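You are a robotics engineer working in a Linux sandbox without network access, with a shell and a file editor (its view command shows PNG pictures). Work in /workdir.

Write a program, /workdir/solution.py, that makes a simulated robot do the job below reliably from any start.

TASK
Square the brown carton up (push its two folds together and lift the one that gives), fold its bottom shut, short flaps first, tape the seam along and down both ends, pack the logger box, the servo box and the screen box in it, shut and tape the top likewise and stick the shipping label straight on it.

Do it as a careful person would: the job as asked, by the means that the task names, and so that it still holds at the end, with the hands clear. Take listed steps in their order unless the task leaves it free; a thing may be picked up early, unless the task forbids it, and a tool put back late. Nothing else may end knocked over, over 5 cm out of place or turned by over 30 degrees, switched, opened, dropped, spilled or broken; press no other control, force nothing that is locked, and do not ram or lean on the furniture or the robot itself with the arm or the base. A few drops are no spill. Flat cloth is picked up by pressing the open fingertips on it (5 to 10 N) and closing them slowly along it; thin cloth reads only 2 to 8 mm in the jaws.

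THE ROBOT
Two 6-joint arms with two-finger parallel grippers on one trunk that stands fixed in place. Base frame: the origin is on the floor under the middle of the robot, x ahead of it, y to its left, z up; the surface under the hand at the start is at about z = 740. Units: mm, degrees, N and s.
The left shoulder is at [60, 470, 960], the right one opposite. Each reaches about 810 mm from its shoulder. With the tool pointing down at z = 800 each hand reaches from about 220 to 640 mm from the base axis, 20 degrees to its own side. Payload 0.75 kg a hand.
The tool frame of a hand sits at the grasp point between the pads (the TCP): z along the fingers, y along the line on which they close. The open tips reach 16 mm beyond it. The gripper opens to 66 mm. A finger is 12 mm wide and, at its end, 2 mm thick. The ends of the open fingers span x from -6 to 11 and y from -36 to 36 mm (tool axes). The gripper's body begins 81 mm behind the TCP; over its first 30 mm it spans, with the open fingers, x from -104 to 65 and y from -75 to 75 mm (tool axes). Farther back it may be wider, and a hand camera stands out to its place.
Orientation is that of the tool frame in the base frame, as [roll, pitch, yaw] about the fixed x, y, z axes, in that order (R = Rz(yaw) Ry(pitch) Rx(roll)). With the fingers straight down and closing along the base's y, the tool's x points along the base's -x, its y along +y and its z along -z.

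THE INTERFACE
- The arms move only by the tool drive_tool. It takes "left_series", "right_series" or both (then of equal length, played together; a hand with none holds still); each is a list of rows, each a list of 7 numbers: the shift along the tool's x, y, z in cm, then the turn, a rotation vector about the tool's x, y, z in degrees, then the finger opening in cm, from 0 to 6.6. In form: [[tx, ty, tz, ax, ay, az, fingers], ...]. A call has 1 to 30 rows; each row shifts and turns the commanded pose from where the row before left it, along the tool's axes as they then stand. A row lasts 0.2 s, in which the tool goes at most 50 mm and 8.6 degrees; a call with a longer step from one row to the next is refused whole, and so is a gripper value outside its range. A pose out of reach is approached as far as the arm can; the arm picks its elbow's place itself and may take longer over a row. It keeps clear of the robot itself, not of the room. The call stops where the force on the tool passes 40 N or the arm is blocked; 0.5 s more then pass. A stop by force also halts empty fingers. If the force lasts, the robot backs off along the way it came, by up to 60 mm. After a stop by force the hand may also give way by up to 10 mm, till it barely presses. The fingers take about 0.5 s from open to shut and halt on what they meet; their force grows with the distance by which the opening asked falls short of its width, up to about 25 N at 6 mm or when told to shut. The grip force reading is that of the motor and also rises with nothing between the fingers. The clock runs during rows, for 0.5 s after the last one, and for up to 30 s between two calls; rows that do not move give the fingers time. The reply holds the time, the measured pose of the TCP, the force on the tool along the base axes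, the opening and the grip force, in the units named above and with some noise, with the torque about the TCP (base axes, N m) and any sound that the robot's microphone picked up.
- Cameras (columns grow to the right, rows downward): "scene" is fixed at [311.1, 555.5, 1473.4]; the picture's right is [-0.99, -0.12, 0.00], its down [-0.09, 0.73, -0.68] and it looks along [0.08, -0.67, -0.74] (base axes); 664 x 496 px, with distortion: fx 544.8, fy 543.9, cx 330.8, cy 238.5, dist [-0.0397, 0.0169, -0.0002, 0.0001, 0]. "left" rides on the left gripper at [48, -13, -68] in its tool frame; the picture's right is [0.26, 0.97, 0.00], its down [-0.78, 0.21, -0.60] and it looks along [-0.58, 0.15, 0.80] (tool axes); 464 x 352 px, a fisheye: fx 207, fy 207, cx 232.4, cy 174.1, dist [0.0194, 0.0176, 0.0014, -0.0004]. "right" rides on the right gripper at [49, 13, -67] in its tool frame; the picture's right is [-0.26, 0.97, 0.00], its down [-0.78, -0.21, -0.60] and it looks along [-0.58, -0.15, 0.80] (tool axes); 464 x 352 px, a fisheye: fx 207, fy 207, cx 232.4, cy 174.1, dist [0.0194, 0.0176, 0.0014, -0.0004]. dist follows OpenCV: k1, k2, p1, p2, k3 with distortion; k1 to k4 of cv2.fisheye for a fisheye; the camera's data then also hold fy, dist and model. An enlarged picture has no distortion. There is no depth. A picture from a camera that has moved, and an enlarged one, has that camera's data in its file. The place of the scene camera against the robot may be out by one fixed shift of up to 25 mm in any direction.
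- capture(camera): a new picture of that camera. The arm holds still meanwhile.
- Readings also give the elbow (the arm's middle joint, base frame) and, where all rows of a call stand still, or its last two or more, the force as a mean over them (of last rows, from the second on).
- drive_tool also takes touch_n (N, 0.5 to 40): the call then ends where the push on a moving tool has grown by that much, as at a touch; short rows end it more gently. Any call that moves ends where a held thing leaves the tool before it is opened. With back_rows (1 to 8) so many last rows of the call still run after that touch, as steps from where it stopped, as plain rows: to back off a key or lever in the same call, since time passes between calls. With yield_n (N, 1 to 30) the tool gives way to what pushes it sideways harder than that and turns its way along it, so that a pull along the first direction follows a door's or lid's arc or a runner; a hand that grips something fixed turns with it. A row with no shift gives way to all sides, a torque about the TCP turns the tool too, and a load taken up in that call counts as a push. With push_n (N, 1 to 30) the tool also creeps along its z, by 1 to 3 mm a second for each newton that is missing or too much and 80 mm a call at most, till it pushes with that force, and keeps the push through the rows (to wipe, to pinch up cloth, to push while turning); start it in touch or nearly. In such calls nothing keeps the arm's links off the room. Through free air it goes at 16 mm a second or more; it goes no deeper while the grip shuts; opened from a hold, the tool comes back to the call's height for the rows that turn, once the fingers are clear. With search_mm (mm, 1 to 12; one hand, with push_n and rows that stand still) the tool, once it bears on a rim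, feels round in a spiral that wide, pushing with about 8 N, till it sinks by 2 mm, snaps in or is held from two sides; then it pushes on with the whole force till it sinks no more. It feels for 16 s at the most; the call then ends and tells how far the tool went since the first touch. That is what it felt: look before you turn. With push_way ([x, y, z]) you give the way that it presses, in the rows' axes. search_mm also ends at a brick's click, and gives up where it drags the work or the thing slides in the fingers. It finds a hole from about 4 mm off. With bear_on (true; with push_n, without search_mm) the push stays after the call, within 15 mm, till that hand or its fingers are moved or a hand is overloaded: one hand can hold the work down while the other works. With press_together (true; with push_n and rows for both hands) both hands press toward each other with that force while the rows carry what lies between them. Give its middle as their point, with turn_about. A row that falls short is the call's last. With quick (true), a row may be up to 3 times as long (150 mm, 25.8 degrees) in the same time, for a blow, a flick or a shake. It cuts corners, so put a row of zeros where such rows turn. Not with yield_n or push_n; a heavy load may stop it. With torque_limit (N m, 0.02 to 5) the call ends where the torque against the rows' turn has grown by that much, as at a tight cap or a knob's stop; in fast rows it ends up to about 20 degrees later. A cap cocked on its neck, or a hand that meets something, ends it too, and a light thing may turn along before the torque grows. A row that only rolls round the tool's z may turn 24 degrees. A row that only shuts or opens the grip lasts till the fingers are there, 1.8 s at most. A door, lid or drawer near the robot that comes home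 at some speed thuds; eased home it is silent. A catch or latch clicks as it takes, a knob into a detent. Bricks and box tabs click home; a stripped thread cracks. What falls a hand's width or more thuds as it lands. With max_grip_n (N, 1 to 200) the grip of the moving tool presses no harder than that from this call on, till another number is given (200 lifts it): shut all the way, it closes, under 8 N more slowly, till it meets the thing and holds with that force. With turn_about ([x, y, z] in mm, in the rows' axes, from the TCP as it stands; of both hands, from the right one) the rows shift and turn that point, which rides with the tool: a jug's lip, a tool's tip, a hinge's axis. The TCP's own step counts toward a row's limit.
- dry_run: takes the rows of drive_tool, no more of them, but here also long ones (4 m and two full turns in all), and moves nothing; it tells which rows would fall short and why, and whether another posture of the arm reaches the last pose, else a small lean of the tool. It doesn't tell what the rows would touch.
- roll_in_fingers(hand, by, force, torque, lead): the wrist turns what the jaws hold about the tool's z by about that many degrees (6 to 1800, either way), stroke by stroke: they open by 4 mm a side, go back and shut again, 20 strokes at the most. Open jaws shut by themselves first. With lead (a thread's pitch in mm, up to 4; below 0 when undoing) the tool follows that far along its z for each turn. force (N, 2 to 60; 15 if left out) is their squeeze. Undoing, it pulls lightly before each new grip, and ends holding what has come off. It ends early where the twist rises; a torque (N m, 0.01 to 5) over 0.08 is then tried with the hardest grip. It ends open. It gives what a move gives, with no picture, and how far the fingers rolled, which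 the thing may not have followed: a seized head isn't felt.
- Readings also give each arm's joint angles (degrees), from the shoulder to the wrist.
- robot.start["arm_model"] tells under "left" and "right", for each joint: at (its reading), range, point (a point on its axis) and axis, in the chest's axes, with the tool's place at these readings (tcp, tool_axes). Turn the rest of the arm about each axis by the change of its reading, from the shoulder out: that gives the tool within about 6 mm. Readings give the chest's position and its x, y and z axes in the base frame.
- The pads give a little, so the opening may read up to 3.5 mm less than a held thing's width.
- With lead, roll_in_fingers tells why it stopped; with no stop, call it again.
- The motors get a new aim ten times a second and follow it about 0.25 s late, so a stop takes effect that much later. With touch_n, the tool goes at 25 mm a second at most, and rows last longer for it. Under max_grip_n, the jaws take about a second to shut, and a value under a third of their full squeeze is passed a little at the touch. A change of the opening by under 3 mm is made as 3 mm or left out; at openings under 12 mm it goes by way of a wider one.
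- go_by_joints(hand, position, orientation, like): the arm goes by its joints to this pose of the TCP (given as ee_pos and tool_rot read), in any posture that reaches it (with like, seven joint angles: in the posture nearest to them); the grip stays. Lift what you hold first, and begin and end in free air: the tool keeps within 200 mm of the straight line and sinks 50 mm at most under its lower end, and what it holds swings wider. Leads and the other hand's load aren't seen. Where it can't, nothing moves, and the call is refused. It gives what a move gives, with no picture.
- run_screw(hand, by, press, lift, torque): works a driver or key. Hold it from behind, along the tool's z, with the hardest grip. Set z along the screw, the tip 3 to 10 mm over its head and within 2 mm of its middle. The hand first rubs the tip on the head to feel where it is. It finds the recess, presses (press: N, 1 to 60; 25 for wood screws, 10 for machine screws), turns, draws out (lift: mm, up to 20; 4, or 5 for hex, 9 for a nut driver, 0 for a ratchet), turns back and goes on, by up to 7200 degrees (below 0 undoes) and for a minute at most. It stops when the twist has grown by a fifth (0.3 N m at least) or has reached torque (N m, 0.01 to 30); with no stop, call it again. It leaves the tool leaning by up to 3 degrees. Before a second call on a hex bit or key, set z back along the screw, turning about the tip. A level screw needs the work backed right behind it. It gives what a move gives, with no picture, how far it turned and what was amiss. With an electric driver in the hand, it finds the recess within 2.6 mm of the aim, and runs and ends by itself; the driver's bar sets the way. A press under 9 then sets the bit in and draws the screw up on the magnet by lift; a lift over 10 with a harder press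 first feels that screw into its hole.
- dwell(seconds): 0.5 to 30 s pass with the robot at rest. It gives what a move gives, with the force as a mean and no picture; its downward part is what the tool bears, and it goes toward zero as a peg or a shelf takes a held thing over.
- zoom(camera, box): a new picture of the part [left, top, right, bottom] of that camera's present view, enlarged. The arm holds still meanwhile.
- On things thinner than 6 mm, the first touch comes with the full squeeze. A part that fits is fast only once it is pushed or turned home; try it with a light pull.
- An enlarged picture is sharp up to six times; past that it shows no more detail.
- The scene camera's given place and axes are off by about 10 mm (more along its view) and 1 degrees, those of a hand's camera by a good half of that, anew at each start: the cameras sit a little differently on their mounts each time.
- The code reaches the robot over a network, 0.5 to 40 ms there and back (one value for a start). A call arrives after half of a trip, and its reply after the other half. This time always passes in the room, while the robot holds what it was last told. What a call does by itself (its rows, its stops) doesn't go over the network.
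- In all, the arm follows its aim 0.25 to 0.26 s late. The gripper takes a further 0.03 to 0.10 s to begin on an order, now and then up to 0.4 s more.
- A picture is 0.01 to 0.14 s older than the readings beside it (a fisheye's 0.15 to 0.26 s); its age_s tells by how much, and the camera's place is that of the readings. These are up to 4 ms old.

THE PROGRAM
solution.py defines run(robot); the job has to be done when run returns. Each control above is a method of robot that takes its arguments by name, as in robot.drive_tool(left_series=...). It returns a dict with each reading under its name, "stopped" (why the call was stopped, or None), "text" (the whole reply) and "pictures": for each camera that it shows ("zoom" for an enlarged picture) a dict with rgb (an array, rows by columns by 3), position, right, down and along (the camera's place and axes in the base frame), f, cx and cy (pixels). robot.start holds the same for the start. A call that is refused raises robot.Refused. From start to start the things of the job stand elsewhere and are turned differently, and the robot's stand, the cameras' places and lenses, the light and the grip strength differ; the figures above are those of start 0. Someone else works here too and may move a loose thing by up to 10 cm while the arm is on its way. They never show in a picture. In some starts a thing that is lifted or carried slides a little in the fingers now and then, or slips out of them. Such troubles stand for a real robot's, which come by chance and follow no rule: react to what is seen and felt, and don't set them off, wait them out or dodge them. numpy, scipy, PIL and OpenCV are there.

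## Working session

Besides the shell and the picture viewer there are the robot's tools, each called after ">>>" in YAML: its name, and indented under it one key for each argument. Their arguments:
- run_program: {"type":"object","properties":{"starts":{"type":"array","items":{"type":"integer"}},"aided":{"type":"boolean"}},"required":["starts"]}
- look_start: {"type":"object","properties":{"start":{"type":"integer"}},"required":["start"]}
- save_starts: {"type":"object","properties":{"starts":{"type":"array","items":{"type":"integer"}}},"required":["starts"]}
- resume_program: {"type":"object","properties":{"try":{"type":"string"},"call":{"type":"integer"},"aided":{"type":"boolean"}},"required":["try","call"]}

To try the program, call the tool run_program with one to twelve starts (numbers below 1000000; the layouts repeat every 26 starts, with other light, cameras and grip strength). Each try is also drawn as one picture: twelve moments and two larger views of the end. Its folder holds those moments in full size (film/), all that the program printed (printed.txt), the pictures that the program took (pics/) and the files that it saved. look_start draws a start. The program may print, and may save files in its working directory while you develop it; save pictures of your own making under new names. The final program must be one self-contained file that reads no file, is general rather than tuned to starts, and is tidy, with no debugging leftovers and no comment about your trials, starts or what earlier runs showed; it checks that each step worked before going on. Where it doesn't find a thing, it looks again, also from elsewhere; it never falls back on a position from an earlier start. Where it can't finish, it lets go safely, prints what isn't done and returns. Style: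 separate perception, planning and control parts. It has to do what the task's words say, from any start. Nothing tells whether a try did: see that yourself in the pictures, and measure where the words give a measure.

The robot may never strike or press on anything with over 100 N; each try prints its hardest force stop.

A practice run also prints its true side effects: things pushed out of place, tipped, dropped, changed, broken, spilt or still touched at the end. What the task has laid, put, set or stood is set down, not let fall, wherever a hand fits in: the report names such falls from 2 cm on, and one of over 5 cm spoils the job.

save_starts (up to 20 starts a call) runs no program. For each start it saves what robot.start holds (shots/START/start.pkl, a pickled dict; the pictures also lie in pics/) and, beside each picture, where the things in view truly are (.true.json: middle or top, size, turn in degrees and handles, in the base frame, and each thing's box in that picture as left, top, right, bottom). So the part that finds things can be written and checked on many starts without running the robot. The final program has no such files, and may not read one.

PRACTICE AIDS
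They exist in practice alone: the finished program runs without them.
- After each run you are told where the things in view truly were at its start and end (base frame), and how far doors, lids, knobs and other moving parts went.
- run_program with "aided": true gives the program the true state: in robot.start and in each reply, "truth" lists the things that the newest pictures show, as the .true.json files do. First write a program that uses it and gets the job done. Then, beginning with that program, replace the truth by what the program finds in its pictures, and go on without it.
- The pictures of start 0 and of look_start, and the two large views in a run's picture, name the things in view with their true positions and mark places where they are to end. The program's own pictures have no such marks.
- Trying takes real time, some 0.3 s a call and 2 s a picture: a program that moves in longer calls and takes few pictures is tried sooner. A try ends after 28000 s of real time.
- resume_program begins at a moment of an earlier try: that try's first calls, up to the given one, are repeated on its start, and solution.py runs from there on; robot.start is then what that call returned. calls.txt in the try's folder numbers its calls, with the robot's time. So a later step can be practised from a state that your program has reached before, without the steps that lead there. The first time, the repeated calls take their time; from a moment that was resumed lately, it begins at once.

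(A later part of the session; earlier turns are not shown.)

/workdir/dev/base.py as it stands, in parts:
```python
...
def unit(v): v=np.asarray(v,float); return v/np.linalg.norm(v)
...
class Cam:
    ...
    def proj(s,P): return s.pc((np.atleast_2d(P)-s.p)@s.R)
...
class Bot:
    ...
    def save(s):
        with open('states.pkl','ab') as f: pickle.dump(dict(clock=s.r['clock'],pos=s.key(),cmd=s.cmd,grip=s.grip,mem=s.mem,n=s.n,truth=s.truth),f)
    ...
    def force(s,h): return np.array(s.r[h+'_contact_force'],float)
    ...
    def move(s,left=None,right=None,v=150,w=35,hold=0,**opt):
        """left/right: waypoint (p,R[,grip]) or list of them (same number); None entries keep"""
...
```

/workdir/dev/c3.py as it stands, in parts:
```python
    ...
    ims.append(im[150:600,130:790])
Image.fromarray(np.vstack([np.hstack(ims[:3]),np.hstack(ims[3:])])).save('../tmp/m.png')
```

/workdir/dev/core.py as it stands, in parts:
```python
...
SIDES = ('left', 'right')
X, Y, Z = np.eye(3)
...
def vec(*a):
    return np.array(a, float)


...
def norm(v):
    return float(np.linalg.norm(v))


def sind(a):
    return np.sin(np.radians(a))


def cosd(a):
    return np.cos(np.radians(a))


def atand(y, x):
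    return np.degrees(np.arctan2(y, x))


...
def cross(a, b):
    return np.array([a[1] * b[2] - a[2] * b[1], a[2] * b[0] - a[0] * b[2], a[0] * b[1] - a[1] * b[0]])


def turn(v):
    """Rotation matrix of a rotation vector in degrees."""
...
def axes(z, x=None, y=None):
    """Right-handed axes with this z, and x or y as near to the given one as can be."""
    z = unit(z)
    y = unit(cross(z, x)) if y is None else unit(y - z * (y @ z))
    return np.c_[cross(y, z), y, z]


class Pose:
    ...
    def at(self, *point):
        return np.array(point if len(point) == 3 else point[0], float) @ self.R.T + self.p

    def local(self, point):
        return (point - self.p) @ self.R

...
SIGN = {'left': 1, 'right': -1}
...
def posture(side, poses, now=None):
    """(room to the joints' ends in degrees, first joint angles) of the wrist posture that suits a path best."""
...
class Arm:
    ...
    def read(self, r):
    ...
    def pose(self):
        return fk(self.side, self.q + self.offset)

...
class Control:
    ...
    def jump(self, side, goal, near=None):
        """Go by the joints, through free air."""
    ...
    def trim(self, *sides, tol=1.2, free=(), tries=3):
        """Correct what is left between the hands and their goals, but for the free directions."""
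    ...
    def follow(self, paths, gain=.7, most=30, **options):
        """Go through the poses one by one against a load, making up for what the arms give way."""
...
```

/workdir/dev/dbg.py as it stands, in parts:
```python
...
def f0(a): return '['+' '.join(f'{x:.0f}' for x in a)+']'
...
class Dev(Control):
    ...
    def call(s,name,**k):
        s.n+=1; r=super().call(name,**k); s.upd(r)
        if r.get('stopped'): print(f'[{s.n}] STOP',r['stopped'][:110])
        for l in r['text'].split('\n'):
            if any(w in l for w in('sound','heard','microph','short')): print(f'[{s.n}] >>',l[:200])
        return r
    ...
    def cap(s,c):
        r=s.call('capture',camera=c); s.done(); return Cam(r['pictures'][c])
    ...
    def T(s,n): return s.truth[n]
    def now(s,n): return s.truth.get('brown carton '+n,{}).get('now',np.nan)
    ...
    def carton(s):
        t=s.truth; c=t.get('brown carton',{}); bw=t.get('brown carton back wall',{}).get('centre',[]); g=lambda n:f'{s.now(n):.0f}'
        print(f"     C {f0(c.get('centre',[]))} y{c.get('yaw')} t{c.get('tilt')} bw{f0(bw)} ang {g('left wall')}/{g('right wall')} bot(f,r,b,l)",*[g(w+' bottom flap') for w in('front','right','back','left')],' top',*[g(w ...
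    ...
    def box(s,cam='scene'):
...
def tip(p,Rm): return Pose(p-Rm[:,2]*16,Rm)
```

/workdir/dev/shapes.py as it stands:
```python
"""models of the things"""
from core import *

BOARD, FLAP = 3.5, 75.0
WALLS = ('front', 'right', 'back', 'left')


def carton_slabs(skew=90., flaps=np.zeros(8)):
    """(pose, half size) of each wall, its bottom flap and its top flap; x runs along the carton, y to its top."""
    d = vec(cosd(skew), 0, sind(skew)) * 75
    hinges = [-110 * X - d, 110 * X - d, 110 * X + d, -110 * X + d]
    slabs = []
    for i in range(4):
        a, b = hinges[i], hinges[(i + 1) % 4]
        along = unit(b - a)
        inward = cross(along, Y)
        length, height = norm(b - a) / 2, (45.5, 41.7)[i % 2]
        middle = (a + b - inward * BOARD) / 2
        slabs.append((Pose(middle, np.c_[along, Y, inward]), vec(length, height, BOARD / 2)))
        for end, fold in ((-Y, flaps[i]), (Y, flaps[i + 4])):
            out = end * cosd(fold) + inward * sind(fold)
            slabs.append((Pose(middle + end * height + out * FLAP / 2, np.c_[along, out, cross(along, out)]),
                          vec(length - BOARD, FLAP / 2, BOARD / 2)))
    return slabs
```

View /workdir/runs/038_start0/film.png

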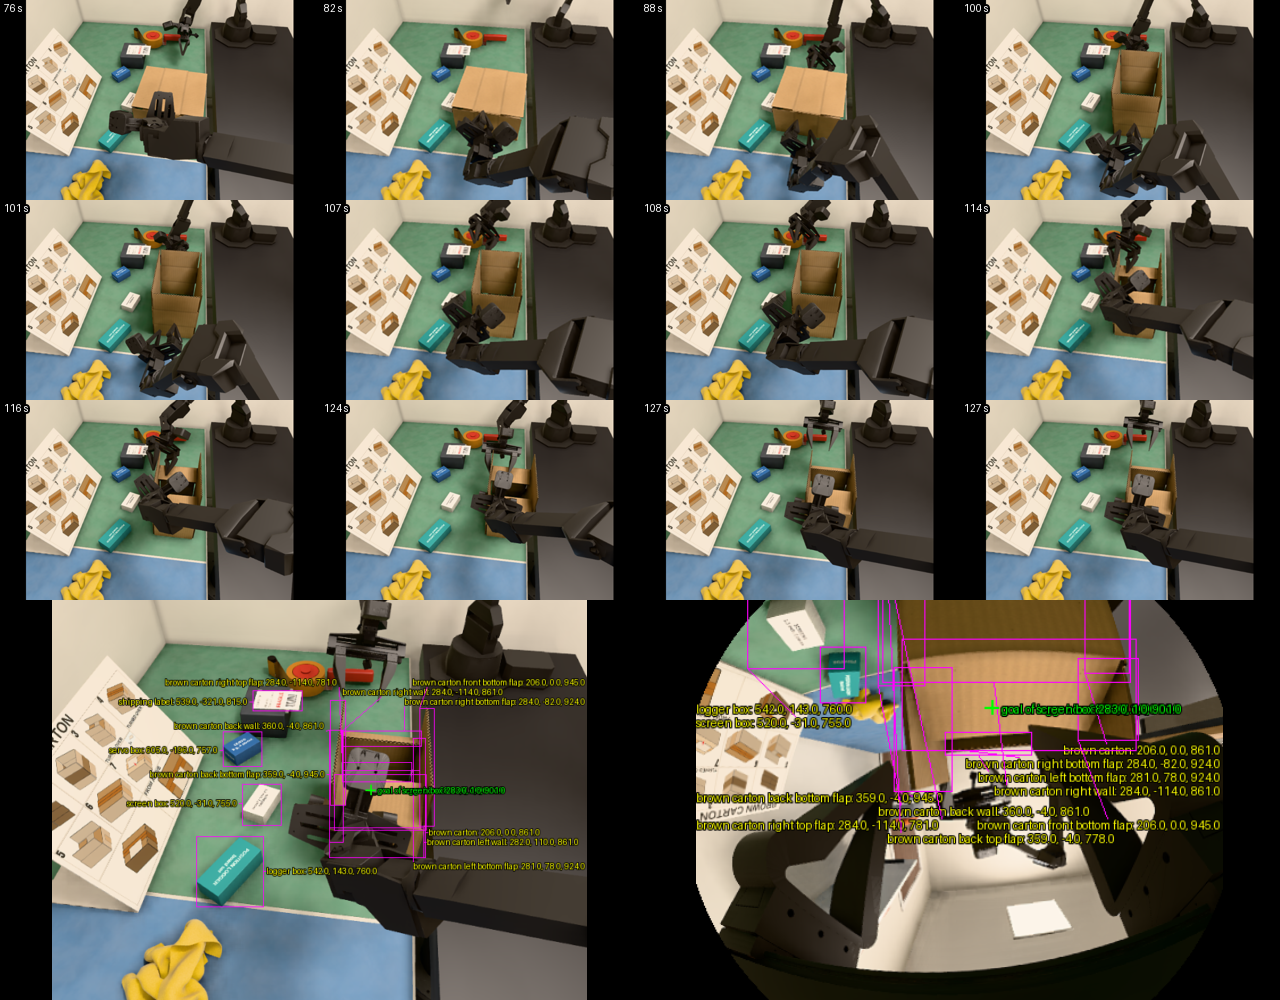

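```bash
cd /workdir && sed -n 1,80p dev/base.py | grep -n "class Cam" -A45; cat > solution.py <<'E'
import sys; sys.path.insert(0,'/workdir/dev')
from dbg import *
import pickle
def run(robot):
    c=Dev(robot,0); L,R=c['left'],c['right']
    cam=c.cap('scene'); S=robot.start['pictures']['scene']; o=vec(*S['position']); out=[]
    p=vec(350,130,1050); d=unit(p-o); c.move(dict(right=R.goal+vec(0,-150,50)))
    for k,Rm in enumerate([axes(cross(d,X),y=d),axes(cross(d,X),x=-d),axes(X,y=d),axes(-d,x=X)]):
        Rm=Rm if Rm[2,2]<.1 or k==3 else Rm@turn(180*(Y if k!=1 else X))
        P=Pose(p+Rm[:,2]*50,Rm); m,q=posture('left',[P]); print(k,m,q,Rm.round(2).tolist())
        if m<0: continue
        try: c.jump('left',P,q)
        except Exception as e: print(e); continue
        c.trim('left')
        u=cam.proj(p)[0]
        r=c.call('zoom',camera='scene',box=[int(u[0]-140),int(u[1]-120),int(u[0]+140),int(u[1]+120)])
        out.append((L.pose.p,L.pose.R,r['pictures']['zoom']))
    pickle.dump(out,open('grip.pkl','wb'))
E
```

```text
44:class Cam:
45-    def __init__(s,p):
46-        s.p=np.array(p['position'],float); s.R=np.c_[p['right'],p['down'],p['along']].astype(float)
47-        s.f=p['f']; s.fy=p.get('fy',s.f); s.cx=p['cx']; s.cy=p['cy']; s.model=p.get('model'); s.dist=np.array(p.get('dist',[0]*5),float); s.rgb=p.get('rgb')
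48-        s.K=np.array([[s.f,0,s.cx],[0,s.fy,s.cy],[0,0,1.]])
49-    def pc(s,Q):
50-        Q=np.atleast_2d(Q)
51-        if s.model=='fisheye':
52-            r=np.hypot(Q[:,0],Q[:,1])+1e-9; t=np.arctan2(r,Q[:,2]); k=s.dist
53-            td=t*(1+k[0]*t**2+k[1]*t**4+k[2]*t**6+k[3]*t**8); x=Q[:,0]/r*td; y=Q[:,1]/r*td
54-        else:
55-            x=Q[:,0]/Q[:,2]; y=Q[:,1]/Q[:,2]; k=s.dist; r2=x*x+y*y; g=1+k[0]*r2+k[1]*r2**2+k[4]*r2**3
56-            x,y=x*g+2*k[2]*x*y+k[3]*(r2+2*x*x), y*g+k[2]*(r2+2*y*y)+2*k[3]*x*y
57-        return np.c_[s.f*x+s.cx,s.fy*y+s.cy]
58-    def proj(s,P): return s.pc((np.atleast_2d(P)-s.p)@s.R)
59-    def rayc(s,uv):
60-        uv=np.atleast_2d(np.array(uv,float)); x=(uv[:,0]-s.cx)/s.f; y=(uv[:,1]-s.cy)/s.fy
61-        if s.model=='fisheye':
62-            td=np.hypot(x,y)+1e-9; t=td.copy(); k=s.dist
63-            for _ in range(12): t=td/(1+k[0]*t**2+k[1]*t**4+k[2]*t**6+k[3]*t**8)
64-            return np.c_[np.sin(t)*x/td,np.sin(t)*y/td,np.cos(t)]
65-        q=cv2.undistortPoints(uv.reshape(-1,1,2),s.K,s.dist).reshape(-1,2); d=np.c_[q,np.ones(len(q))]
66-        return d/np.linalg.norm(d,axis=1)[:,None]
67-    def ray(s,uv): return s.rayc(uv)@s.R.T
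68-    def onz(s,uv,z):
69-        d=s.ray(uv); return s.p+d*((z-s.p[2])/d[:,2])[:,None]
70-def loadcam(path):
71-    import json
72-    from PIL import Image
73-    p=json.load(open(path.replace('.png','.json'))); p['rgb']=np.array(Image.open(path).convert('RGB')); return Cam(p)
74-class Bot:
75-    def __init__(s,robot):
76-        s.robot=robot; s.r=dict(robot.start); s.n=0; s.mem={}; s.truth={}
77-        s.cmd={}; s.grip={}
78-        st=None
79-        if robot.start.get('clock',1)>0:
80-            best=1e9
```

>>> run_program:
  starts: [0]
  aided: true

```text
start 0: the program ran to its end; ended at 7 s after 6 calls; force stops 0; side effects: none; picture: runs/039_start0/film.png
truly, at the start (base frame, mm): brown carton middle [324.0, -44.0, 742.0], turned -94.0 degrees; logger box middle [542.0, 143.0, 760.0], turned -27.0 degrees; brown carton inside top [284.0, -41.0, 818.0], turned -94.0 degrees; servo box middle [605.0, -196.0, 757.0], turned 141.0 degrees; screen box middle [520.0, -31.0, 755.0], turned 75.0 degrees; shipping label middle [539.0, -321.0, 815.0], turned -87.0 degrees; brown carton back top flap middle [396.0, -200.0, 751.0], turned to 0.0 degrees (shut 90.0, open 0.0); brown carton back wall middle [312.0, -194.0, 751.0], turned to 178.0 degrees (shut 90.0, open 0.0); brown carton back bottom flap middle [229.0, -187.0, 751.0], turned to 0.0 degrees (shut 90.0, open 0.0); brown carton front top flap middle [407.0, -51.0, 742.0], turned to 0.0 degrees (shut 90.0, open 0.0); label feeder middle [565.0, -320.0, 777.0], turned -87.0 degrees; brown carton left top flap middle [406.0, -15.0, 748.0], turned to 0.0 degrees (shut 90.0, open 0.0); brown carton left wall middle [327.0, -9.0, 748.0], turned to 2.0 degrees (shut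 90.0, open 0.0); brown carton front bottom flap middle [240.0, -38.0, 742.0], turned to 0.0 degrees (shut 90.0, open 0.0); brown carton left bottom flap middle [247.0, -3.0, 748.0], turned to 0.0 degrees (shut 90.0, open 0.0); red tape gun middle [458.0, -501.0, 769.0], turned 3.0 degrees
truly, at the end (base frame, mm): brown carton middle [324.0, -44.0, 742.0], turned -94.0 degrees; logger box middle [542.0, 143.0, 760.0], turned -27.0 degrees; brown carton inside top [284.0, -41.0, 818.0], turned -94.0 degrees; servo box middle [605.0, -196.0, 757.0], turned 141.0 degrees; screen box middle [520.0, -31.0, 755.0], turned 75.0 degrees; shipping label middle [539.0, -321.0, 815.0], turned -87.0 degrees; red tape gun middle [458.0, -501.0, 769.0], turned 3.0 degrees; brown carton back top flap middle [396.0, -200.0, 751.0], turned to 0.0 degrees (shut 90.0, open 0.0); brown carton back wall middle [312.0, -194.0, 751.0], turned to 178.0 degrees (shut 90.0, open 0.0); label feeder middle [565.0, -320.0, 777.0], turned -87.0 degrees; brown carton left top flap middle [406.0, -15.0, 748.0], turned to 0.0 degrees (shut 90.0, open 0.0); brown carton left wall middle [327.0, -9.0, 748.0], turned to 2.0 degrees (shut 90.0, open 0.0); brown carton right bottom flap middle [230.0, -223.0, 744.0], turned to -0.0 degrees (shut 90.0, open 0.0); brown carton front top flap middle [407.0, -51.0, 742.0], turned to 0.0 degrees (shut 90.0, open 0.0); brown carton back bottom flap middle [229.0, -187.0, 751.0], turned to 0.0 degrees (shut 90.0, open 0.0); brown carton left bottom flap middle [247.0, -3.0, 748.0], turned to 0.0 degrees (shut 90.0, open 0.0)
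truly, parts that move: brown carton back top flap turns from 90 (shut) to 0 (open) degrees: 0 at the start, 0 to 0 on the way, 0 at the end; brown carton back wall turns from 90 (shut) to 0 (open) degrees: 178 at the start, 178 to 178 on the way, 178 at the end; brown carton back bottom flap turns from 90 (shut) to 0 (open) degrees: 0 at the start, 0 to 0 on the way, 0 at the end; brown carton front top flap turns from 90 (shut) to 0 (open) degrees: 0 at the start, 0 to 0 on the way, 0 at the end; brown carton left top flap turns from 90 (shut) to 0 (open) degrees: 0 at the start, 0 to 0 on the way, 0 at the end; brown carton left wall turns from 90 (shut) to 0 (open) degrees: 2 at the start, 2 to 2 on the way, 2 at the end; brown carton front bottom flap turns from 90 (shut) to 0 (open) degrees: 0 at the start, 0 to 0 on the way, 0 at the end; brown carton left bottom flap turns from 90 (shut) to 0 (open) degrees: 0 at the start, 0 to 0 on the way, 0 at the end
0 -1.5003525823302024 [  56.9   37.9   52.8  -28.2  125.6 -128.4] [[1.0, 0.06, -0.0], [0.05, -0.71, 0.71], [0.05, -0.7, -0.71]]
1 -0.9003525823301883 [ 56.9  37.9  52.8 -28.2 125.6 -38.4] [[-0.06, 1.0, 0.0], [0.71, 0.05, 0.71], [0.7, 0.05, -0.71]]
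2 51.61503054000249 [  67.6   14.3  114.  -104.3   72.6  -94.4] [[0.0, 0.0, 1.0], [-0.71, -0.71, 0.0], [0.71, -0.71, 0.0]]
3 -29.663179318330602 [  56.1   53.1   66.3 -132.   152.7  159.4] [[1.0, 0.0, -0.06], [0.05, 0.71, 0.71], [0.05, -0.71, 0.7]]
```

```bash
cd /workdir && cat > solution.py <<'E'
import sys; sys.path.insert(0,'/workdir/dev')
from dbg import *
import pickle
def run(robot):
    c=Dev(robot,0); L,R=c['left'],c['right']
    cam=c.cap('scene'); S=robot.start['pictures']['scene']; o=vec(*S['position']); out=[]
    p=vec(350,130,1050); d=unit(p-o); c.move(dict(right=R.goal+vec(0,-200,0)))
    z=unit(X-d*(X@d))
    for k,Rm in enumerate([axes(z,y=d),axes(z,x=d),axes(z,y=-d),axes(z,x=-d)]):
        P=Pose(p+Rm[:,2]*50,Rm); m,q=posture('left',[P]); print(k,m,q,Rm.round(2).tolist())
        if m<0: continue
        try: c.jump('left',P,q)
        except Exception as e: print(e); continue
        c.trim('left')
        u=cam.proj(p)[0]
        r=c.call('zoom',camera='scene',box=[int(u[0]-140),int(u[1]-120),int(u[0]+140),int(u[1]+120)])
        out.append((L.pose.p,L.pose.R,r['pictures']['zoom']))
    pickle.dump(out,open('grip.pkl','wb'))
E
```

```text
(no output)
```

>>> run_program:
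  starts: [0]

```text
start 0: the program ran to its end; ended at 23 s after 17 calls; force stops 0; side effects: none; picture: runs/040_start0/film.png
truly, at the start (base frame, mm): brown carton middle [324.0, -44.0, 742.0], turned -94.0 degrees; logger box middle [542.0, 143.0, 760.0], turned -27.0 degrees; brown carton inside top [284.0, -41.0, 818.0], turned -94.0 degrees; servo box middle [605.0, -196.0, 757.0], turned 141.0 degrees; screen box middle [520.0, -31.0, 755.0], turned 75.0 degrees; shipping label middle [539.0, -321.0, 815.0], turned -87.0 degrees; brown carton back top flap middle [396.0, -200.0, 751.0], turned to 0.0 degrees (shut 90.0, open 0.0); brown carton back wall middle [312.0, -194.0, 751.0], turned to 178.0 degrees (shut 90.0, open 0.0); brown carton back bottom flap middle [229.0, -187.0, 751.0], turned to 0.0 degrees (shut 90.0, open 0.0); brown carton front top flap middle [407.0, -51.0, 742.0], turned to 0.0 degrees (shut 90.0, open 0.0); label feeder middle [565.0, -320.0, 777.0], turned -87.0 degrees; brown carton left top flap middle [406.0, -15.0, 748.0], turned to 0.0 degrees (shut 90.0, open 0.0); brown carton left wall middle [327.0, -9.0, 748.0], turned to 2.0 degrees (shut 90.0, open 0.0); brown carton front bottom flap middle [240.0, -38.0, 742.0], turned to 0.0 degrees (shut 90.0, open 0.0); brown carton left bottom flap middle [247.0, -3.0, 748.0], turned to 0.0 degrees (shut 90.0, open 0.0); red tape gun middle [458.0, -501.0, 769.0], turned 3.0 degrees
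truly, at the end (base frame, mm): brown carton middle [324.0, -44.0, 742.0], turned -94.0 degrees; logger box middle [542.0, 143.0, 760.0], turned -27.0 degrees; brown carton inside top [284.0, -41.0, 818.0], turned -94.0 degrees; servo box middle [605.0, -196.0, 757.0], turned 141.0 degrees; screen box middle [520.0, -31.0, 755.0], turned 75.0 degrees; shipping label middle [539.0, -321.0, 815.0], turned -87.0 degrees; red tape gun middle [458.0, -501.0, 769.0], turned 3.0 degrees; brown carton right top flap middle [389.0, -235.0, 744.0], turned to -0.0 degrees (shut 90.0, open 0.0); brown carton right wall middle [310.0, -229.0, 744.0], turned to 2.0 degrees (shut 90.0, open 0.0); label feeder middle [565.0, -320.0, 777.0], turned -87.0 degrees; brown carton back top flap middle [396.0, -200.0, 751.0], turned to 0.0 degrees (shut 90.0, open 0.0); brown carton back wall middle [312.0, -194.0, 751.0], turned to 178.0 degrees (shut 90.0, open 0.0); brown carton right bottom flap middle [230.0, -223.0, 744.0], turned to -0.0 degrees (shut 90.0, open 0.0); brown carton left top flap middle [406.0, -15.0, 748.0], turned to 0.0 degrees (shut 90.0, open 0.0); brown carton left wall middle [327.0, -9.0, 748.0], turned to 2.0 degrees (shut 90.0, open 0.0); brown carton back bottom flap middle [229.0, -187.0, 751.0], turned to 0.0 degrees (shut 90.0, open 0.0)
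truly, parts that move: brown carton back top flap turns from 90 (shut) to 0 (open) degrees: 0 at the start, 0 to 0 on the way, 0 at the end; brown carton back wall turns from 90 (shut) to 0 (open) degrees: 178 at the start, 178 to 178 on the way, 178 at the end; brown carton back bottom flap turns from 90 (shut) to 0 (open) degrees: 0 at the start, 0 to 0 on the way, 0 at the end; brown carton front top flap turns from 90 (shut) to 0 (open) degrees: 0 at the start, 0 to 0 on the way, 0 at the end; brown carton left top flap turns from 90 (shut) to 0 (open) degrees: 0 at the start, 0 to 0 on the way, 0 at the end; brown carton left wall turns from 90 (shut) to 0 (open) degrees: 2 at the start, 2 to 2 on the way, 2 at the end; brown carton front bottom flap turns from 90 (shut) to 0 (open) degrees: 0 at the start, 0 to 0 on the way, 0 at the end; brown carton left bottom flap turns from 90 (shut) to 0 (open) degrees: 0 at the start, 0 to 0 on the way, 0 at the end
0 47.46515878734897 [  67.9   16.1  112.8 -104.5   76.7  -93.7] [[0.0, 0.06, 1.0], [-0.71, -0.71, 0.05], [0.71, -0.7, 0.05]]
1 27.258992681483743 [ 67.9  16.1 112.8  75.5 -76.7  -3.7] [[0.06, 0.0, 1.0], [-0.71, 0.71, 0.05], [-0.7, -0.71, 0.05]]
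2 47.51499441054492 [  67.9   16.1  112.8 -104.5   76.7   86.3] [[0.0, -0.06, 1.0], [0.71, 0.71, 0.05], [-0.71, 0.7, 0.05]]
3 48.06515878734897 [  67.9   16.1  112.8 -104.5   76.7   -3.7] [[-0.06, 0.0, 1.0], [0.71, -0.71, 0.05], [0.7, 0.71, 0.05]]
```

```bash
cd /workdir && cat > tmp/g.py <<'E'
import sys; sys.path.insert(0,'/workdir/dev')
from dbg import *
import pickle,cv2
D=pickle.load(open('runs/040_start0/grip.pkl','rb')); ims=[]
for k,(p,R,pic) in enumerate(D):
    cam=Cam(pic); P=Pose(p,R); S=2.4
    zs=np.arange(-210,50,1/S); ws=np.arange(-130,130,1/S); ZZ,WW=np.meshgrid(zs,ws)
    pts=np.c_[WW.ravel(),0*WW.ravel(),ZZ.ravel()] if k%2==0 else np.c_[0*WW.ravel(),WW.ravel(),ZZ.ravel()]
    u=cam.proj(P.at(pts)).astype('f4').reshape(*ZZ.shape,2)
    im=cv2.remap(pic['rgb'],u[...,0],u[...,1],cv2.INTER_CUBIC); im=(255*(im/255.)**.55).astype('u1').copy()
    for z in range(-200,50,20): cv2.line(im,(int((z+210)*S),0),(int((z+210)*S),8),(255,0,0)); cv2.putText(im,str(z),(int((z+210)*S)-12,20),0,.35,(255,0,0))
    for w in range(-120,130,20): cv2.putText(im,str(w),(0,int((w+130)*S)+3),0,.35,(255,0,0))
    for z in range(-200,50,20):
        for w in range(-120,130,20): cv2.circle(im,(int((z+210)*S),int((w+130)*S)),1,(255,0,255),-1)
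    ims.append(im)
from PIL import Image
Image.fromarray(np.vstack([np.hstack(ims[:2]),np.hstack(ims[2:])])).save('tmp/m.png')
E
python3 tmp/g.py
```

```text
(no output)
```

View /workdir/tmp/m.png

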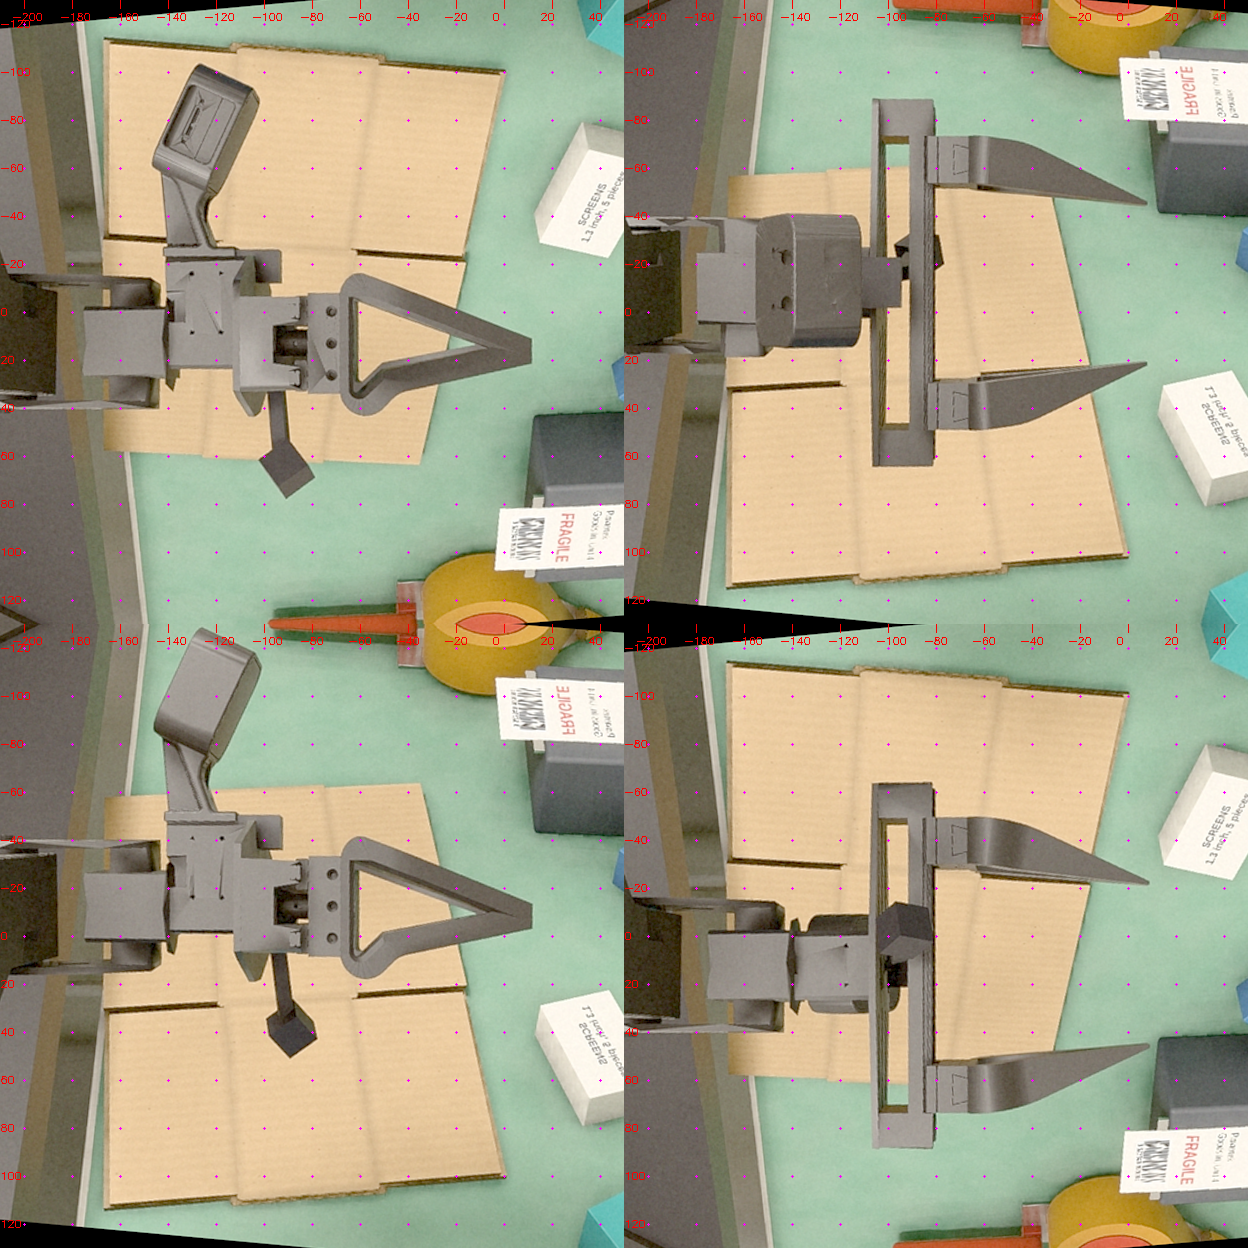

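```bash
cd /workdir
cat > dev/hand.py <<'E'
from core import *
from scipy.spatial import ConvexHull
from shapes import *
def boxv(x,y,z): return np.array([(a,b,c) for a in x for b in y for c in z],float)
def samples(V,step=1.5):
    H=ConvexHull(V); out=[]
    for s in H.simplices:
        a,b,c=V[s]; n=int(max(norm(b-a),norm(c-a),norm(c-b))/step)+1
        i,j=np.meshgrid(np.arange(n+1),np.arange(n+1)); m=i+j<=n
        out.append(a+np.outer(i[m]/n,b-a)+np.outer(j[m]/n,c-a))
    P=np.vstack(out); return P[np.unique((P/step*1.5).round(),axis=0,return_index=True)[1]]
FINGER=samples(np.vstack([boxv((-3.5,8.5),(0,2),[16]),boxv((-21,23),(4,20),[-29]),boxv((-28,28),(6.5,28),[-52]),boxv((-19,19),(7,28),[-81])]))
RAIL=samples(boxv((-20,20),(-75,75),(-81,-106)),3); BODY=samples(boxv((-35,30),(-28,28),(-106,-230)),4)
EYE=samples(boxv((20,65),(-24,-2),(-76,-100)),3); D405=samples(np.vstack([boxv([-104],(-25,25),[-102]),boxv([-116],(-25,25),[-125]),boxv([-72],(-25,25),[-146]),boxv([-62],(-25,25),[-122])]),3)
def parts(side,gap):
    m=vec(1,-1,1)
    return dict(fp=FINGER+Y*gap/2,fm=(FINGER+Y*gap/2)*m,rail=RAIL,body=BODY,eye=EYE*(1 if side=='left' else m),d405=D405)
def sdf(P,slab):
    d=np.abs(slab[0].local(P))-slab[1]
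    return np.linalg.norm(np.maximum(d,0),axis=1)+np.minimum(d.max(1),0)
NAMES=[f'{w}.{p}' for w in WALLS for p in ('wall','bot','top')]
def near(side,pose,gap,slabs,names=NAMES,lim=8):
    out={}
    for k,P in parts(side,gap).items():
        W=pose.at(P)
        for n,s in zip(names,slabs):
            d=sdf(W,s); i=d.argmin()
            if d[i]<lim: out[k,n]=(round(float(d[i]),1),P[i].round().astype(int).tolist())
    return out
def placed(B,flaps,skew=90): return [(B@p,h) for p,h in carton_slabs(skew,flaps)]
E
cat > tmp/h.py <<'E'
import sys; sys.path.insert(0,'/workdir/dev')
from dbg import *
from hand import *
B=Pose((326,0,860.5),np.c_[-Y,-Z,X]); O=B.at(0,-45.5,0)
def hook(h,a,b,z,e,yaw,gap):
    n=SIGN[h]*Y; d=-n*cosd(yaw)+X*sind(yaw); Rm=axes(d*cosd(e)-Z*sind(e),x=-X*cosd(yaw)-n*sind(yaw))
    up=Rm[:,1]*np.sign(Rm[2,1])
    return Pose(O+n*a+X*b+Z*z+up*(gap/2+2)-Rm@vec(2.5,0,16),Rm)
for e,yaw,a in((25,30,58),(30,35,58),(22,40,62)):
  print('e',e,'yaw',yaw)
  for psi in(0,10,20,30,45,60,70):
    bE=76.75-75*sind(psi); b=min(67,bE+8)
    S=placed(B,[0,92,psi,92,0,0,0,0])
    for g in range(90,5,-2):
        P=hook('left',a,b,-4,e,yaw,g); N=near('left',P,g,[S[7]],['far'],0.5)
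        up='fp' if P.R[2,1]>0 else 'fm'
        if (up,'far') in N: break
    print(psi,'b',round(b),'gap',g,{f'{k[0]}/{k[1]}':v for k,v in near('left',P,g,S).items() if k[1]!='left.bot'})
E
python3 tmp/h.py
```

```text
e 25 yaw 30
0 b 67 gap 84 {'fp/back.wall': (2.4, [-4, 42, 16]), 'fp/back.bot': (3.0, [-5, 42, 13]), 'fp/left.wall': (2.4, [-21, 62, -28]), 'fm/back.bot': (0.2, [9, -42, 14])}
10 b 67 gap 74 {'fp/back.wall': (2.4, [-4, 37, 16]), 'fp/back.bot': (2.9, [-4, 37, 14]), 'fp/left.wall': (2.4, [-21, 57, -28]), 'fm/back.bot': (0.1, [14, -39, -2])}
20 b 59 gap 68 {'fp/left.wall': (2.4, [-21, 54, -28]), 'fm/back.bot': (0.1, [16, -36, -6])}
30 b 47 gap 62 {'fp/left.wall': (2.4, [-21, 51, -28]), 'fm/back.bot': (-0.5, [15, -33, -6])}
45 b 32 gap 52 {'fp/left.wall': (2.4, [-21, 46, -28]), 'fm/back.bot': (0.1, [14, -27, -1]), 'eye/front.bot': (6.4, [65, -2, -100])}
60 b 20 gap 38 {'fp/left.wall': (2.4, [-21, 39, -28]), 'fm/back.bot': (-0.7, [8, -19, 16]), 'eye/front.bot': (-1.7, [65, -8, -91])}
70 b 14 gap 28 {'fp/back.bot': (7.0, [-22, 18, -31]), 'fp/left.wall': (2.4, [-21, 34, -28]), 'fm/back.bot': (-0.9, [8, -14, 16]), 'eye/front.bot': (-1.7, [65, -16, -80])}
e 30 yaw 35
0 b 67 gap 82 {'fp/back.wall': (2.5, [-4, 41, 16]), 'fp/back.bot': (3.2, [-4, 41, 14]), 'fp/left.wall': (6.5, [-21, 61, -28]), 'fm/back.bot': (0.1, [12, -42, 5])}
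10 b 67 gap 72 {'fp/back.wall': (2.5, [-4, 36, 16]), 'fp/back.bot': (3.1, [-4, 36, 15]), 'fp/left.wall': (6.5, [-21, 56, -28]), 'fm/back.bot': (0.4, [16, -38, -9])}
20 b 59 gap 66 {'fp/left.wall': (6.5, [-21, 53, -28]), 'fm/back.bot': (0.3, [18, -35, -12])}
30 b 47 gap 60 {'fp/left.wall': (6.5, [-21, 50, -28]), 'fm/back.bot': (-0.2, [17, -32, -11])}
45 b 32 gap 50 {'fp/left.wall': (6.5, [-21, 45, -28]), 'fm/back.bot': (0.1, [16, -27, -6]), 'eye/front.bot': (7.5, [65, -2, -100])}
60 b 20 gap 38 {'fp/left.wall': (6.5, [-21, 39, -28]), 'fm/back.bot': (-0.4, [8, -19, 16]), 'eye/front.bot': (-1.6, [65, -6, -91])}
70 b 14 gap 28 {'fp/back.bot': (4.1, [-20, 18, -35]), 'fp/left.wall': (6.5, [-21, 34, -28]), 'fm/back.bot': (-1.2, [8, -14, 16]), 'eye/front.bot': (-1.7, [65, -12, -80])}
e 22 yaw 40
0 b 67 gap 80 {'fp/back.wall': (2.9, [-4, 40, 16]), 'fp/back.bot': (3.6, [-4, 40, 16]), 'fp/left.wall': (-0.0, [-20, 59, -25]), 'fm/back.bot': (-0.2, [9, -40, 10])}
10 b 67 gap 72 {'fp/back.wall': (2.9, [-4, 36, 16]), 'fp/back.bot': (3.5, [-4, 36, 16]), 'fp/left.wall': (-0.0, [-20, 55, -25]), 'fm/back.bot': (-0.7, [15, -38, -3])}
20 b 59 gap 66 {'fp/left.wall': (-0.0, [-20, 52, -25]), 'fm/back.bot': (-1.1, [16, -35, -7])}
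30 b 47 gap 62 {'fp/left.wall': (-0.0, [-20, 50, -25]), 'fm/back.bot': (-0.3, [15, -33, -6])}
45 b 32 gap 50 {'fp/left.wall': (-0.0, [-20, 44, -25]), 'fm/back.bot': (-1.1, [14, -27, -3]), 'eye/front.bot': (-1.6, [65, -8, -100])}
60 b 20 gap 36 {'fp/left.wall': (-0.0, [-20, 37, -25]), 'fm/back.bot': (-1.1, [13, -19, 3]), 'eye/front.bot': (-1.7, [65, -22, -83])}
70 b 14 gap 28 {'fp/left.wall': (-0.0, [-20, 33, -25]), 'fm/back.bot': (0.2, [8, -14, 16]), 'eye/front.bot': (-1.7, [57, -7, -76])}
```

```bash
cd /workdir && cat > tmp/h.py <<'E'
import sys; sys.path.insert(0,'/workdir/dev')
from dbg import *
from hand import *
B=Pose((326,0,860.5),np.c_[-Y,-Z,X]); O=B.at(0,-45.5,0)
def rail(h,a,b,z,g,be):
    n=SIGN[h]*Y; up=Z*cosd(be)+X*sind(be); Rm=axes(-up*cosd(g)-n*sind(g),x=-n)
    return tip(O+n*a+X*b+Z*z,Rm)
path=[(128,2,56,30,15),(106,2,54,25,15),(85,2,44,20,16),(70,2,27,16,17),(63,2,10,15,18),(62,-2,-3,15,19),(60,-18,-6,20,21),(57,-34,-10,26,24),(54,-46,-15,32,26),(52,-53,-22,36,28)]
def first(P,k,rng,fl):
    for an in rng:
        fl[k]=an; S=placed(B,fl); s=S[3*k+1]
        if min(sdf(P.at(Q),s).min() for Q in parts('left',0).values())>0: return an
for w in [np.array(a)*(1-t)+np.array(b)*t for a,b in zip(path,path[1:]) for t in(0,.5)]+[np.array(path[-1])]:
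    P=rail('left',*w); fl=[0]*8
    for k in (3,2):
        for an in range(130,-2,-2):
            fl[k]=an; s=placed(B,fl)[3*k+1]
            if min(sdf(P.at(Q),s).min() for Q in parts('left',0).values())<0: fl[k]=an+2; break
        else: fl[k]=0
    h=75*cosd(fl[3])-2
    print(w,'short',fl[3],'long',fl[2],'max',round(atand(3.5,h)),{f'{k[0]}/{k[1]}':v for k,v in near('left',P,0,placed(B,fl),lim=12).items() if k[1]!='left.bot' or k[0][0]!='f'}, posture('left',[P])[0].round())
E
python3 tmp/h.py
```

```text
[128   2  56  30  15] short 0 long 0 max 3 {} 57.0
[117.    2.   55.   27.5  15. ] short 4 long 0 max 3 {} 53.0
[106   2  54  25  15] short 16 long 0 max 3 {} 49.0
[95.5  2.  49.  22.5 15.5] short 26 long 0 max 3 {} 47.0
[85  2 44 20 16] short 38 long 0 max 4 {} 44.0
[77.5  2.  35.5 18.  16.5] short 48 long 0 max 4 {} 42.0
[70  2 27 16 17] short 60 long 68 max 6 {'fp/back.bot': (4.6, [-2, 0, 15]), 'fm/back.bot': (0.3, [-6, -5, 10])} 41.0
[66.5  2.  18.5 15.5 17.5] short 68 long 78 max 8 {'fp/back.bot': (2.1, [-4, 0, 16]), 'fm/back.bot': (0.0, [-2, -2, 16])} 41.0
[63  2 10 15 18] short 78 long 86 max 14 {'fp/back.bot': (2.2, [-4, 0, 16]), 'fm/back.bot': (1.6, [-4, -2, 16])} 40.0
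[62.5  0.   3.5 15.  18.5] short 86 long 90 max 47 {'fp/back.bot': (2.2, [-4, 0, 16]), 'fm/back.bot': (0.3, [-4, -2, 16])} 40.0
[62 -2 -3 15 19] short 94 long 94 max 154 {'fp/back.bot': (3.9, [-3, 0, 15]), 'fm/back.bot': (0.9, [-4, -3, 14])} 39.0
[ 61.  -10.   -4.5  17.5  20. ] short 96 long 90 max 160 {'fp/back.bot': (9.4, [9, 0, 9]), 'fm/back.bot': (1.5, [-9, -8, 2])} 41.0
[ 60 -18  -6  20  21] short 98 long 84 max 164 {'fm/back.bot': (0.2, [-13, -13, -12])} 42.0
[ 58.5 -26.   -8.   23.   22.5] short 100 long 82 max 167 {'fm/back.bot': (0.8, [-18, -18, -24])} 43.0
[ 57 -34 -10  26  24] short 102 long 80 max 169 {'fm/back.bot': (0.9, [-24, -23, -38])} 44.0
[ 55.5 -40.  -12.5  29.   25. ] short 104 long 78 max 170 {'fm/back.bot': (0.5, [-22, -27, -49])} 45.0
[ 54 -46 -15  32  26] short 106 long 54 max 171 {'fm/back.bot': (1.6, [-2, -28, -78]), 'fm/left.wall': (11.0, [-24, -24, -40]), 'rail/front.bot': (11.4, [-8, 66, -81]), 'rail/back.bot': (0.2, [-2, -32, -81]), 'eye/back.bot': (9.0, [20, -24, -76])} 46.0
[ 53.  -49.5 -18.5  34.   27. ] short 110 long 60 max 173 {'fm/back.bot': (1.1, [12, -28, -68]), 'fm/left.wall': (5.9, [-25, -25, -44]), 'rail/front.bot': (7.8, [-5, 66, -81]), 'rail/back.bot': (1.4, [1, -29, -81]), 'eye/back.bot': (9.6, [20, -24, -76])} 46.0
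[ 52 -53 -22  36  28] short 132 long 64 max 176 {'fm/back.bot': (1.2, [20, -28, -68]), 'fm/left.wall': (0.5, [-26, -26, -46]), 'rail/front.bot': (4.3, [1, 66, -81]), 'rail/back.bot': (0.1, [5, -75, -81]), 'rail/left.wall': (10.9, [-13, -75, -81]), 'rail/left.bot': (11.4, [-9, -75, -81]), 'eye/back.bot': (8.5, [20, -24, -76])} 46.0
```

```bash
cd /workdir && python3 - <<'E'
s=open('tmp/h.py').read()
s=s.replace("(62,-2,-3,15,19),(60,-18,-6,20,21),(57,-34,-10,26,24),(54,-46,-15,32,26),(52,-53,-22,36,28)]","(60,-2,-3,15,19),(57,-20,-7,17,20),(54,-36,-12,19,21),(52,-48,-18,21,22)]")
s=s.replace("""        for an in range(130,-2,-2):
            fl[k]=an; s=placed(B,fl)[3*k+1]
            if min(sdf(P.at(Q),s).min() for Q in parts('left',0).values())<0: fl[k]=an+2; break
        else: fl[k]=0
""","""        for an in range(last[k],130,2):
            fl[k]=an; s=placed(B,fl)[3*k+1]
            if min(sdf(P.at(Q),s).min() for Q in parts('left',0).values())>0 and (k==2 or an>=90-atand(w[2]+3.8,111.75-w[0])): break
        last[k]=an
""").replace("def first","last=[0]*4\ndef first")
open('tmp/h.py','w').write(s)
E
python3 tmp/h.py
```

```text
[128   2  56  30  15] short 0 long 0 max 3 {} 57.0
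[117.    2.   55.   27.5  15. ] short 4 long 0 max 3 {} 53.0
[106   2  54  25  15] short 16 long 0 max 3 {} 49.0
[95.5  2.  49.  22.5 15.5] short 26 long 0 max 3 {} 47.0
[85  2 44 20 16] short 38 long 0 max 4 {} 44.0
[77.5  2.  35.5 18.  16.5] short 48 long 0 max 4 {} 42.0
[70  2 27 16 17] short 60 long 0 max 6 {} 41.0
[66.5  2.  18.5 15.5 17.5] short 68 long 0 max 8 {} 41.0
[63  2 10 15 18] short 78 long 0 max 14 {'rail/back.bot': (3.3, [-19, -52, -81])} 40.0
[61.5  0.   3.5 15.  18.5] short 86 long 8 max 47 {'fm/back.bot': (10.9, [-4, -28, -76]), 'rail/back.bot': (0.4, [-20, -43, -81])} 40.0
[60 -2 -3 15 19] short 94 long 94 max 154 {'fp/back.bot': (3.9, [-3, 0, 15]), 'fm/back.bot': (0.9, [-4, -3, 14])} 39.0
[ 58.5 -11.   -5.   16.   19.5] short 96 long 94 max 160 {'fp/back.bot': (11.8, [9, 0, 13]), 'fm/back.bot': (5.8, [-8, -6, 5])} 40.0
[ 57 -20  -7  17  20] short 98 long 94 max 164 {'fm/back.bot': (10.6, [-11, -10, -3])} 41.0
[ 55.5 -28.   -9.5  18.   20.5] short 100 long 94 max 167 {} 42.0
[ 54 -36 -12  19  21] short 104 long 94 max 170 {} 43.0
[ 53.  -42.  -15.   20.   21.5] short 106 long 94 max 171 {} 43.0
[ 52 -48 -18  21  22] short 108 long 94 max 172 {'rail/front.bot': (7.6, [-19, 61, -81])} 44.0
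```

```bash
cd /workdir && cat > solution.py <<'E'
import sys; sys.path.insert(0,'/workdir/dev')
from dbg import *
def run(robot):
    c=Dev(robot,0); L,R=c['left'],c['right']
    B=c.box(); u,v,w=B.R.T; O=B.at(0,-45.5,0)
    def rail(h,a,b,z,g,be=20):
        n=-SIGN[h]*u; up=Z*cosd(be)+w*sind(be); Rm=axes(-up*cosd(g)-n*sind(g),x=-n)
        return tip(O+n*a+w*b+Z*z,Rm)
    path=[(135,-6,56,30),(116,-6,55,28),(106,-6,54,25),(95,-6,49,22),(85,-6,44,20),(77,-6,35,18),(70,-6,27,16),(66,-7,18,15),(63,-8,10,15),(61,-9,5,15),(60,-10,1,15),(59,-18,-2,15),(58,-26,-4,15),(56,-34,-8,15),(55,-42,-13,15),(53,-50,-19,15)]
    for h in SIDES:
        m,q=posture(h,[rail(h,*p) for p in path]); print(m,q,c[h].q)
    c.move({h:c[h].goal+Z*70-SIGN[h]*u*20 for h in SIDES},grip=dict(left=0,right=0))
    for h in SIDES: c.jump(h,rail(h,160,-6,70,30),posture(h,[rail(h,*p) for p in path])[1])
    c.move({h:rail(h,*path[0]) for h in SIDES}); c.trim(*SIDES); c.cap('scene')
    nw=lambda:f"{c.now('left bottom flap')}/{c.now('right bottom flap')} long {c.now('front bottom flap')}/{c.now('back bottom flap')} sw {c.now('back top flap')} {c.now('left wall')} {f0(c.T('brown carton back wall')['centre'])}"
    for p in path[1:]:
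        ok=c.follow({h:[rail(h,*p)] for h in SIDES},speed=60); print(p,nw(),f0(L.force),f0(R.force),f0(L.fix[:3]),f0(R.fix[:3]))
        if not ok or max(L.force[2],R.force[2])>25: break
    c.box()
    for h in SIDES: c[h].fix[:]=0
    c.move({h:[c[h].goal+Z*40,c[h].goal+Z*110+SIGN[h]*Y*40] for h in SIDES},speed=60); c.box()
E
```

```text
(no output)
```

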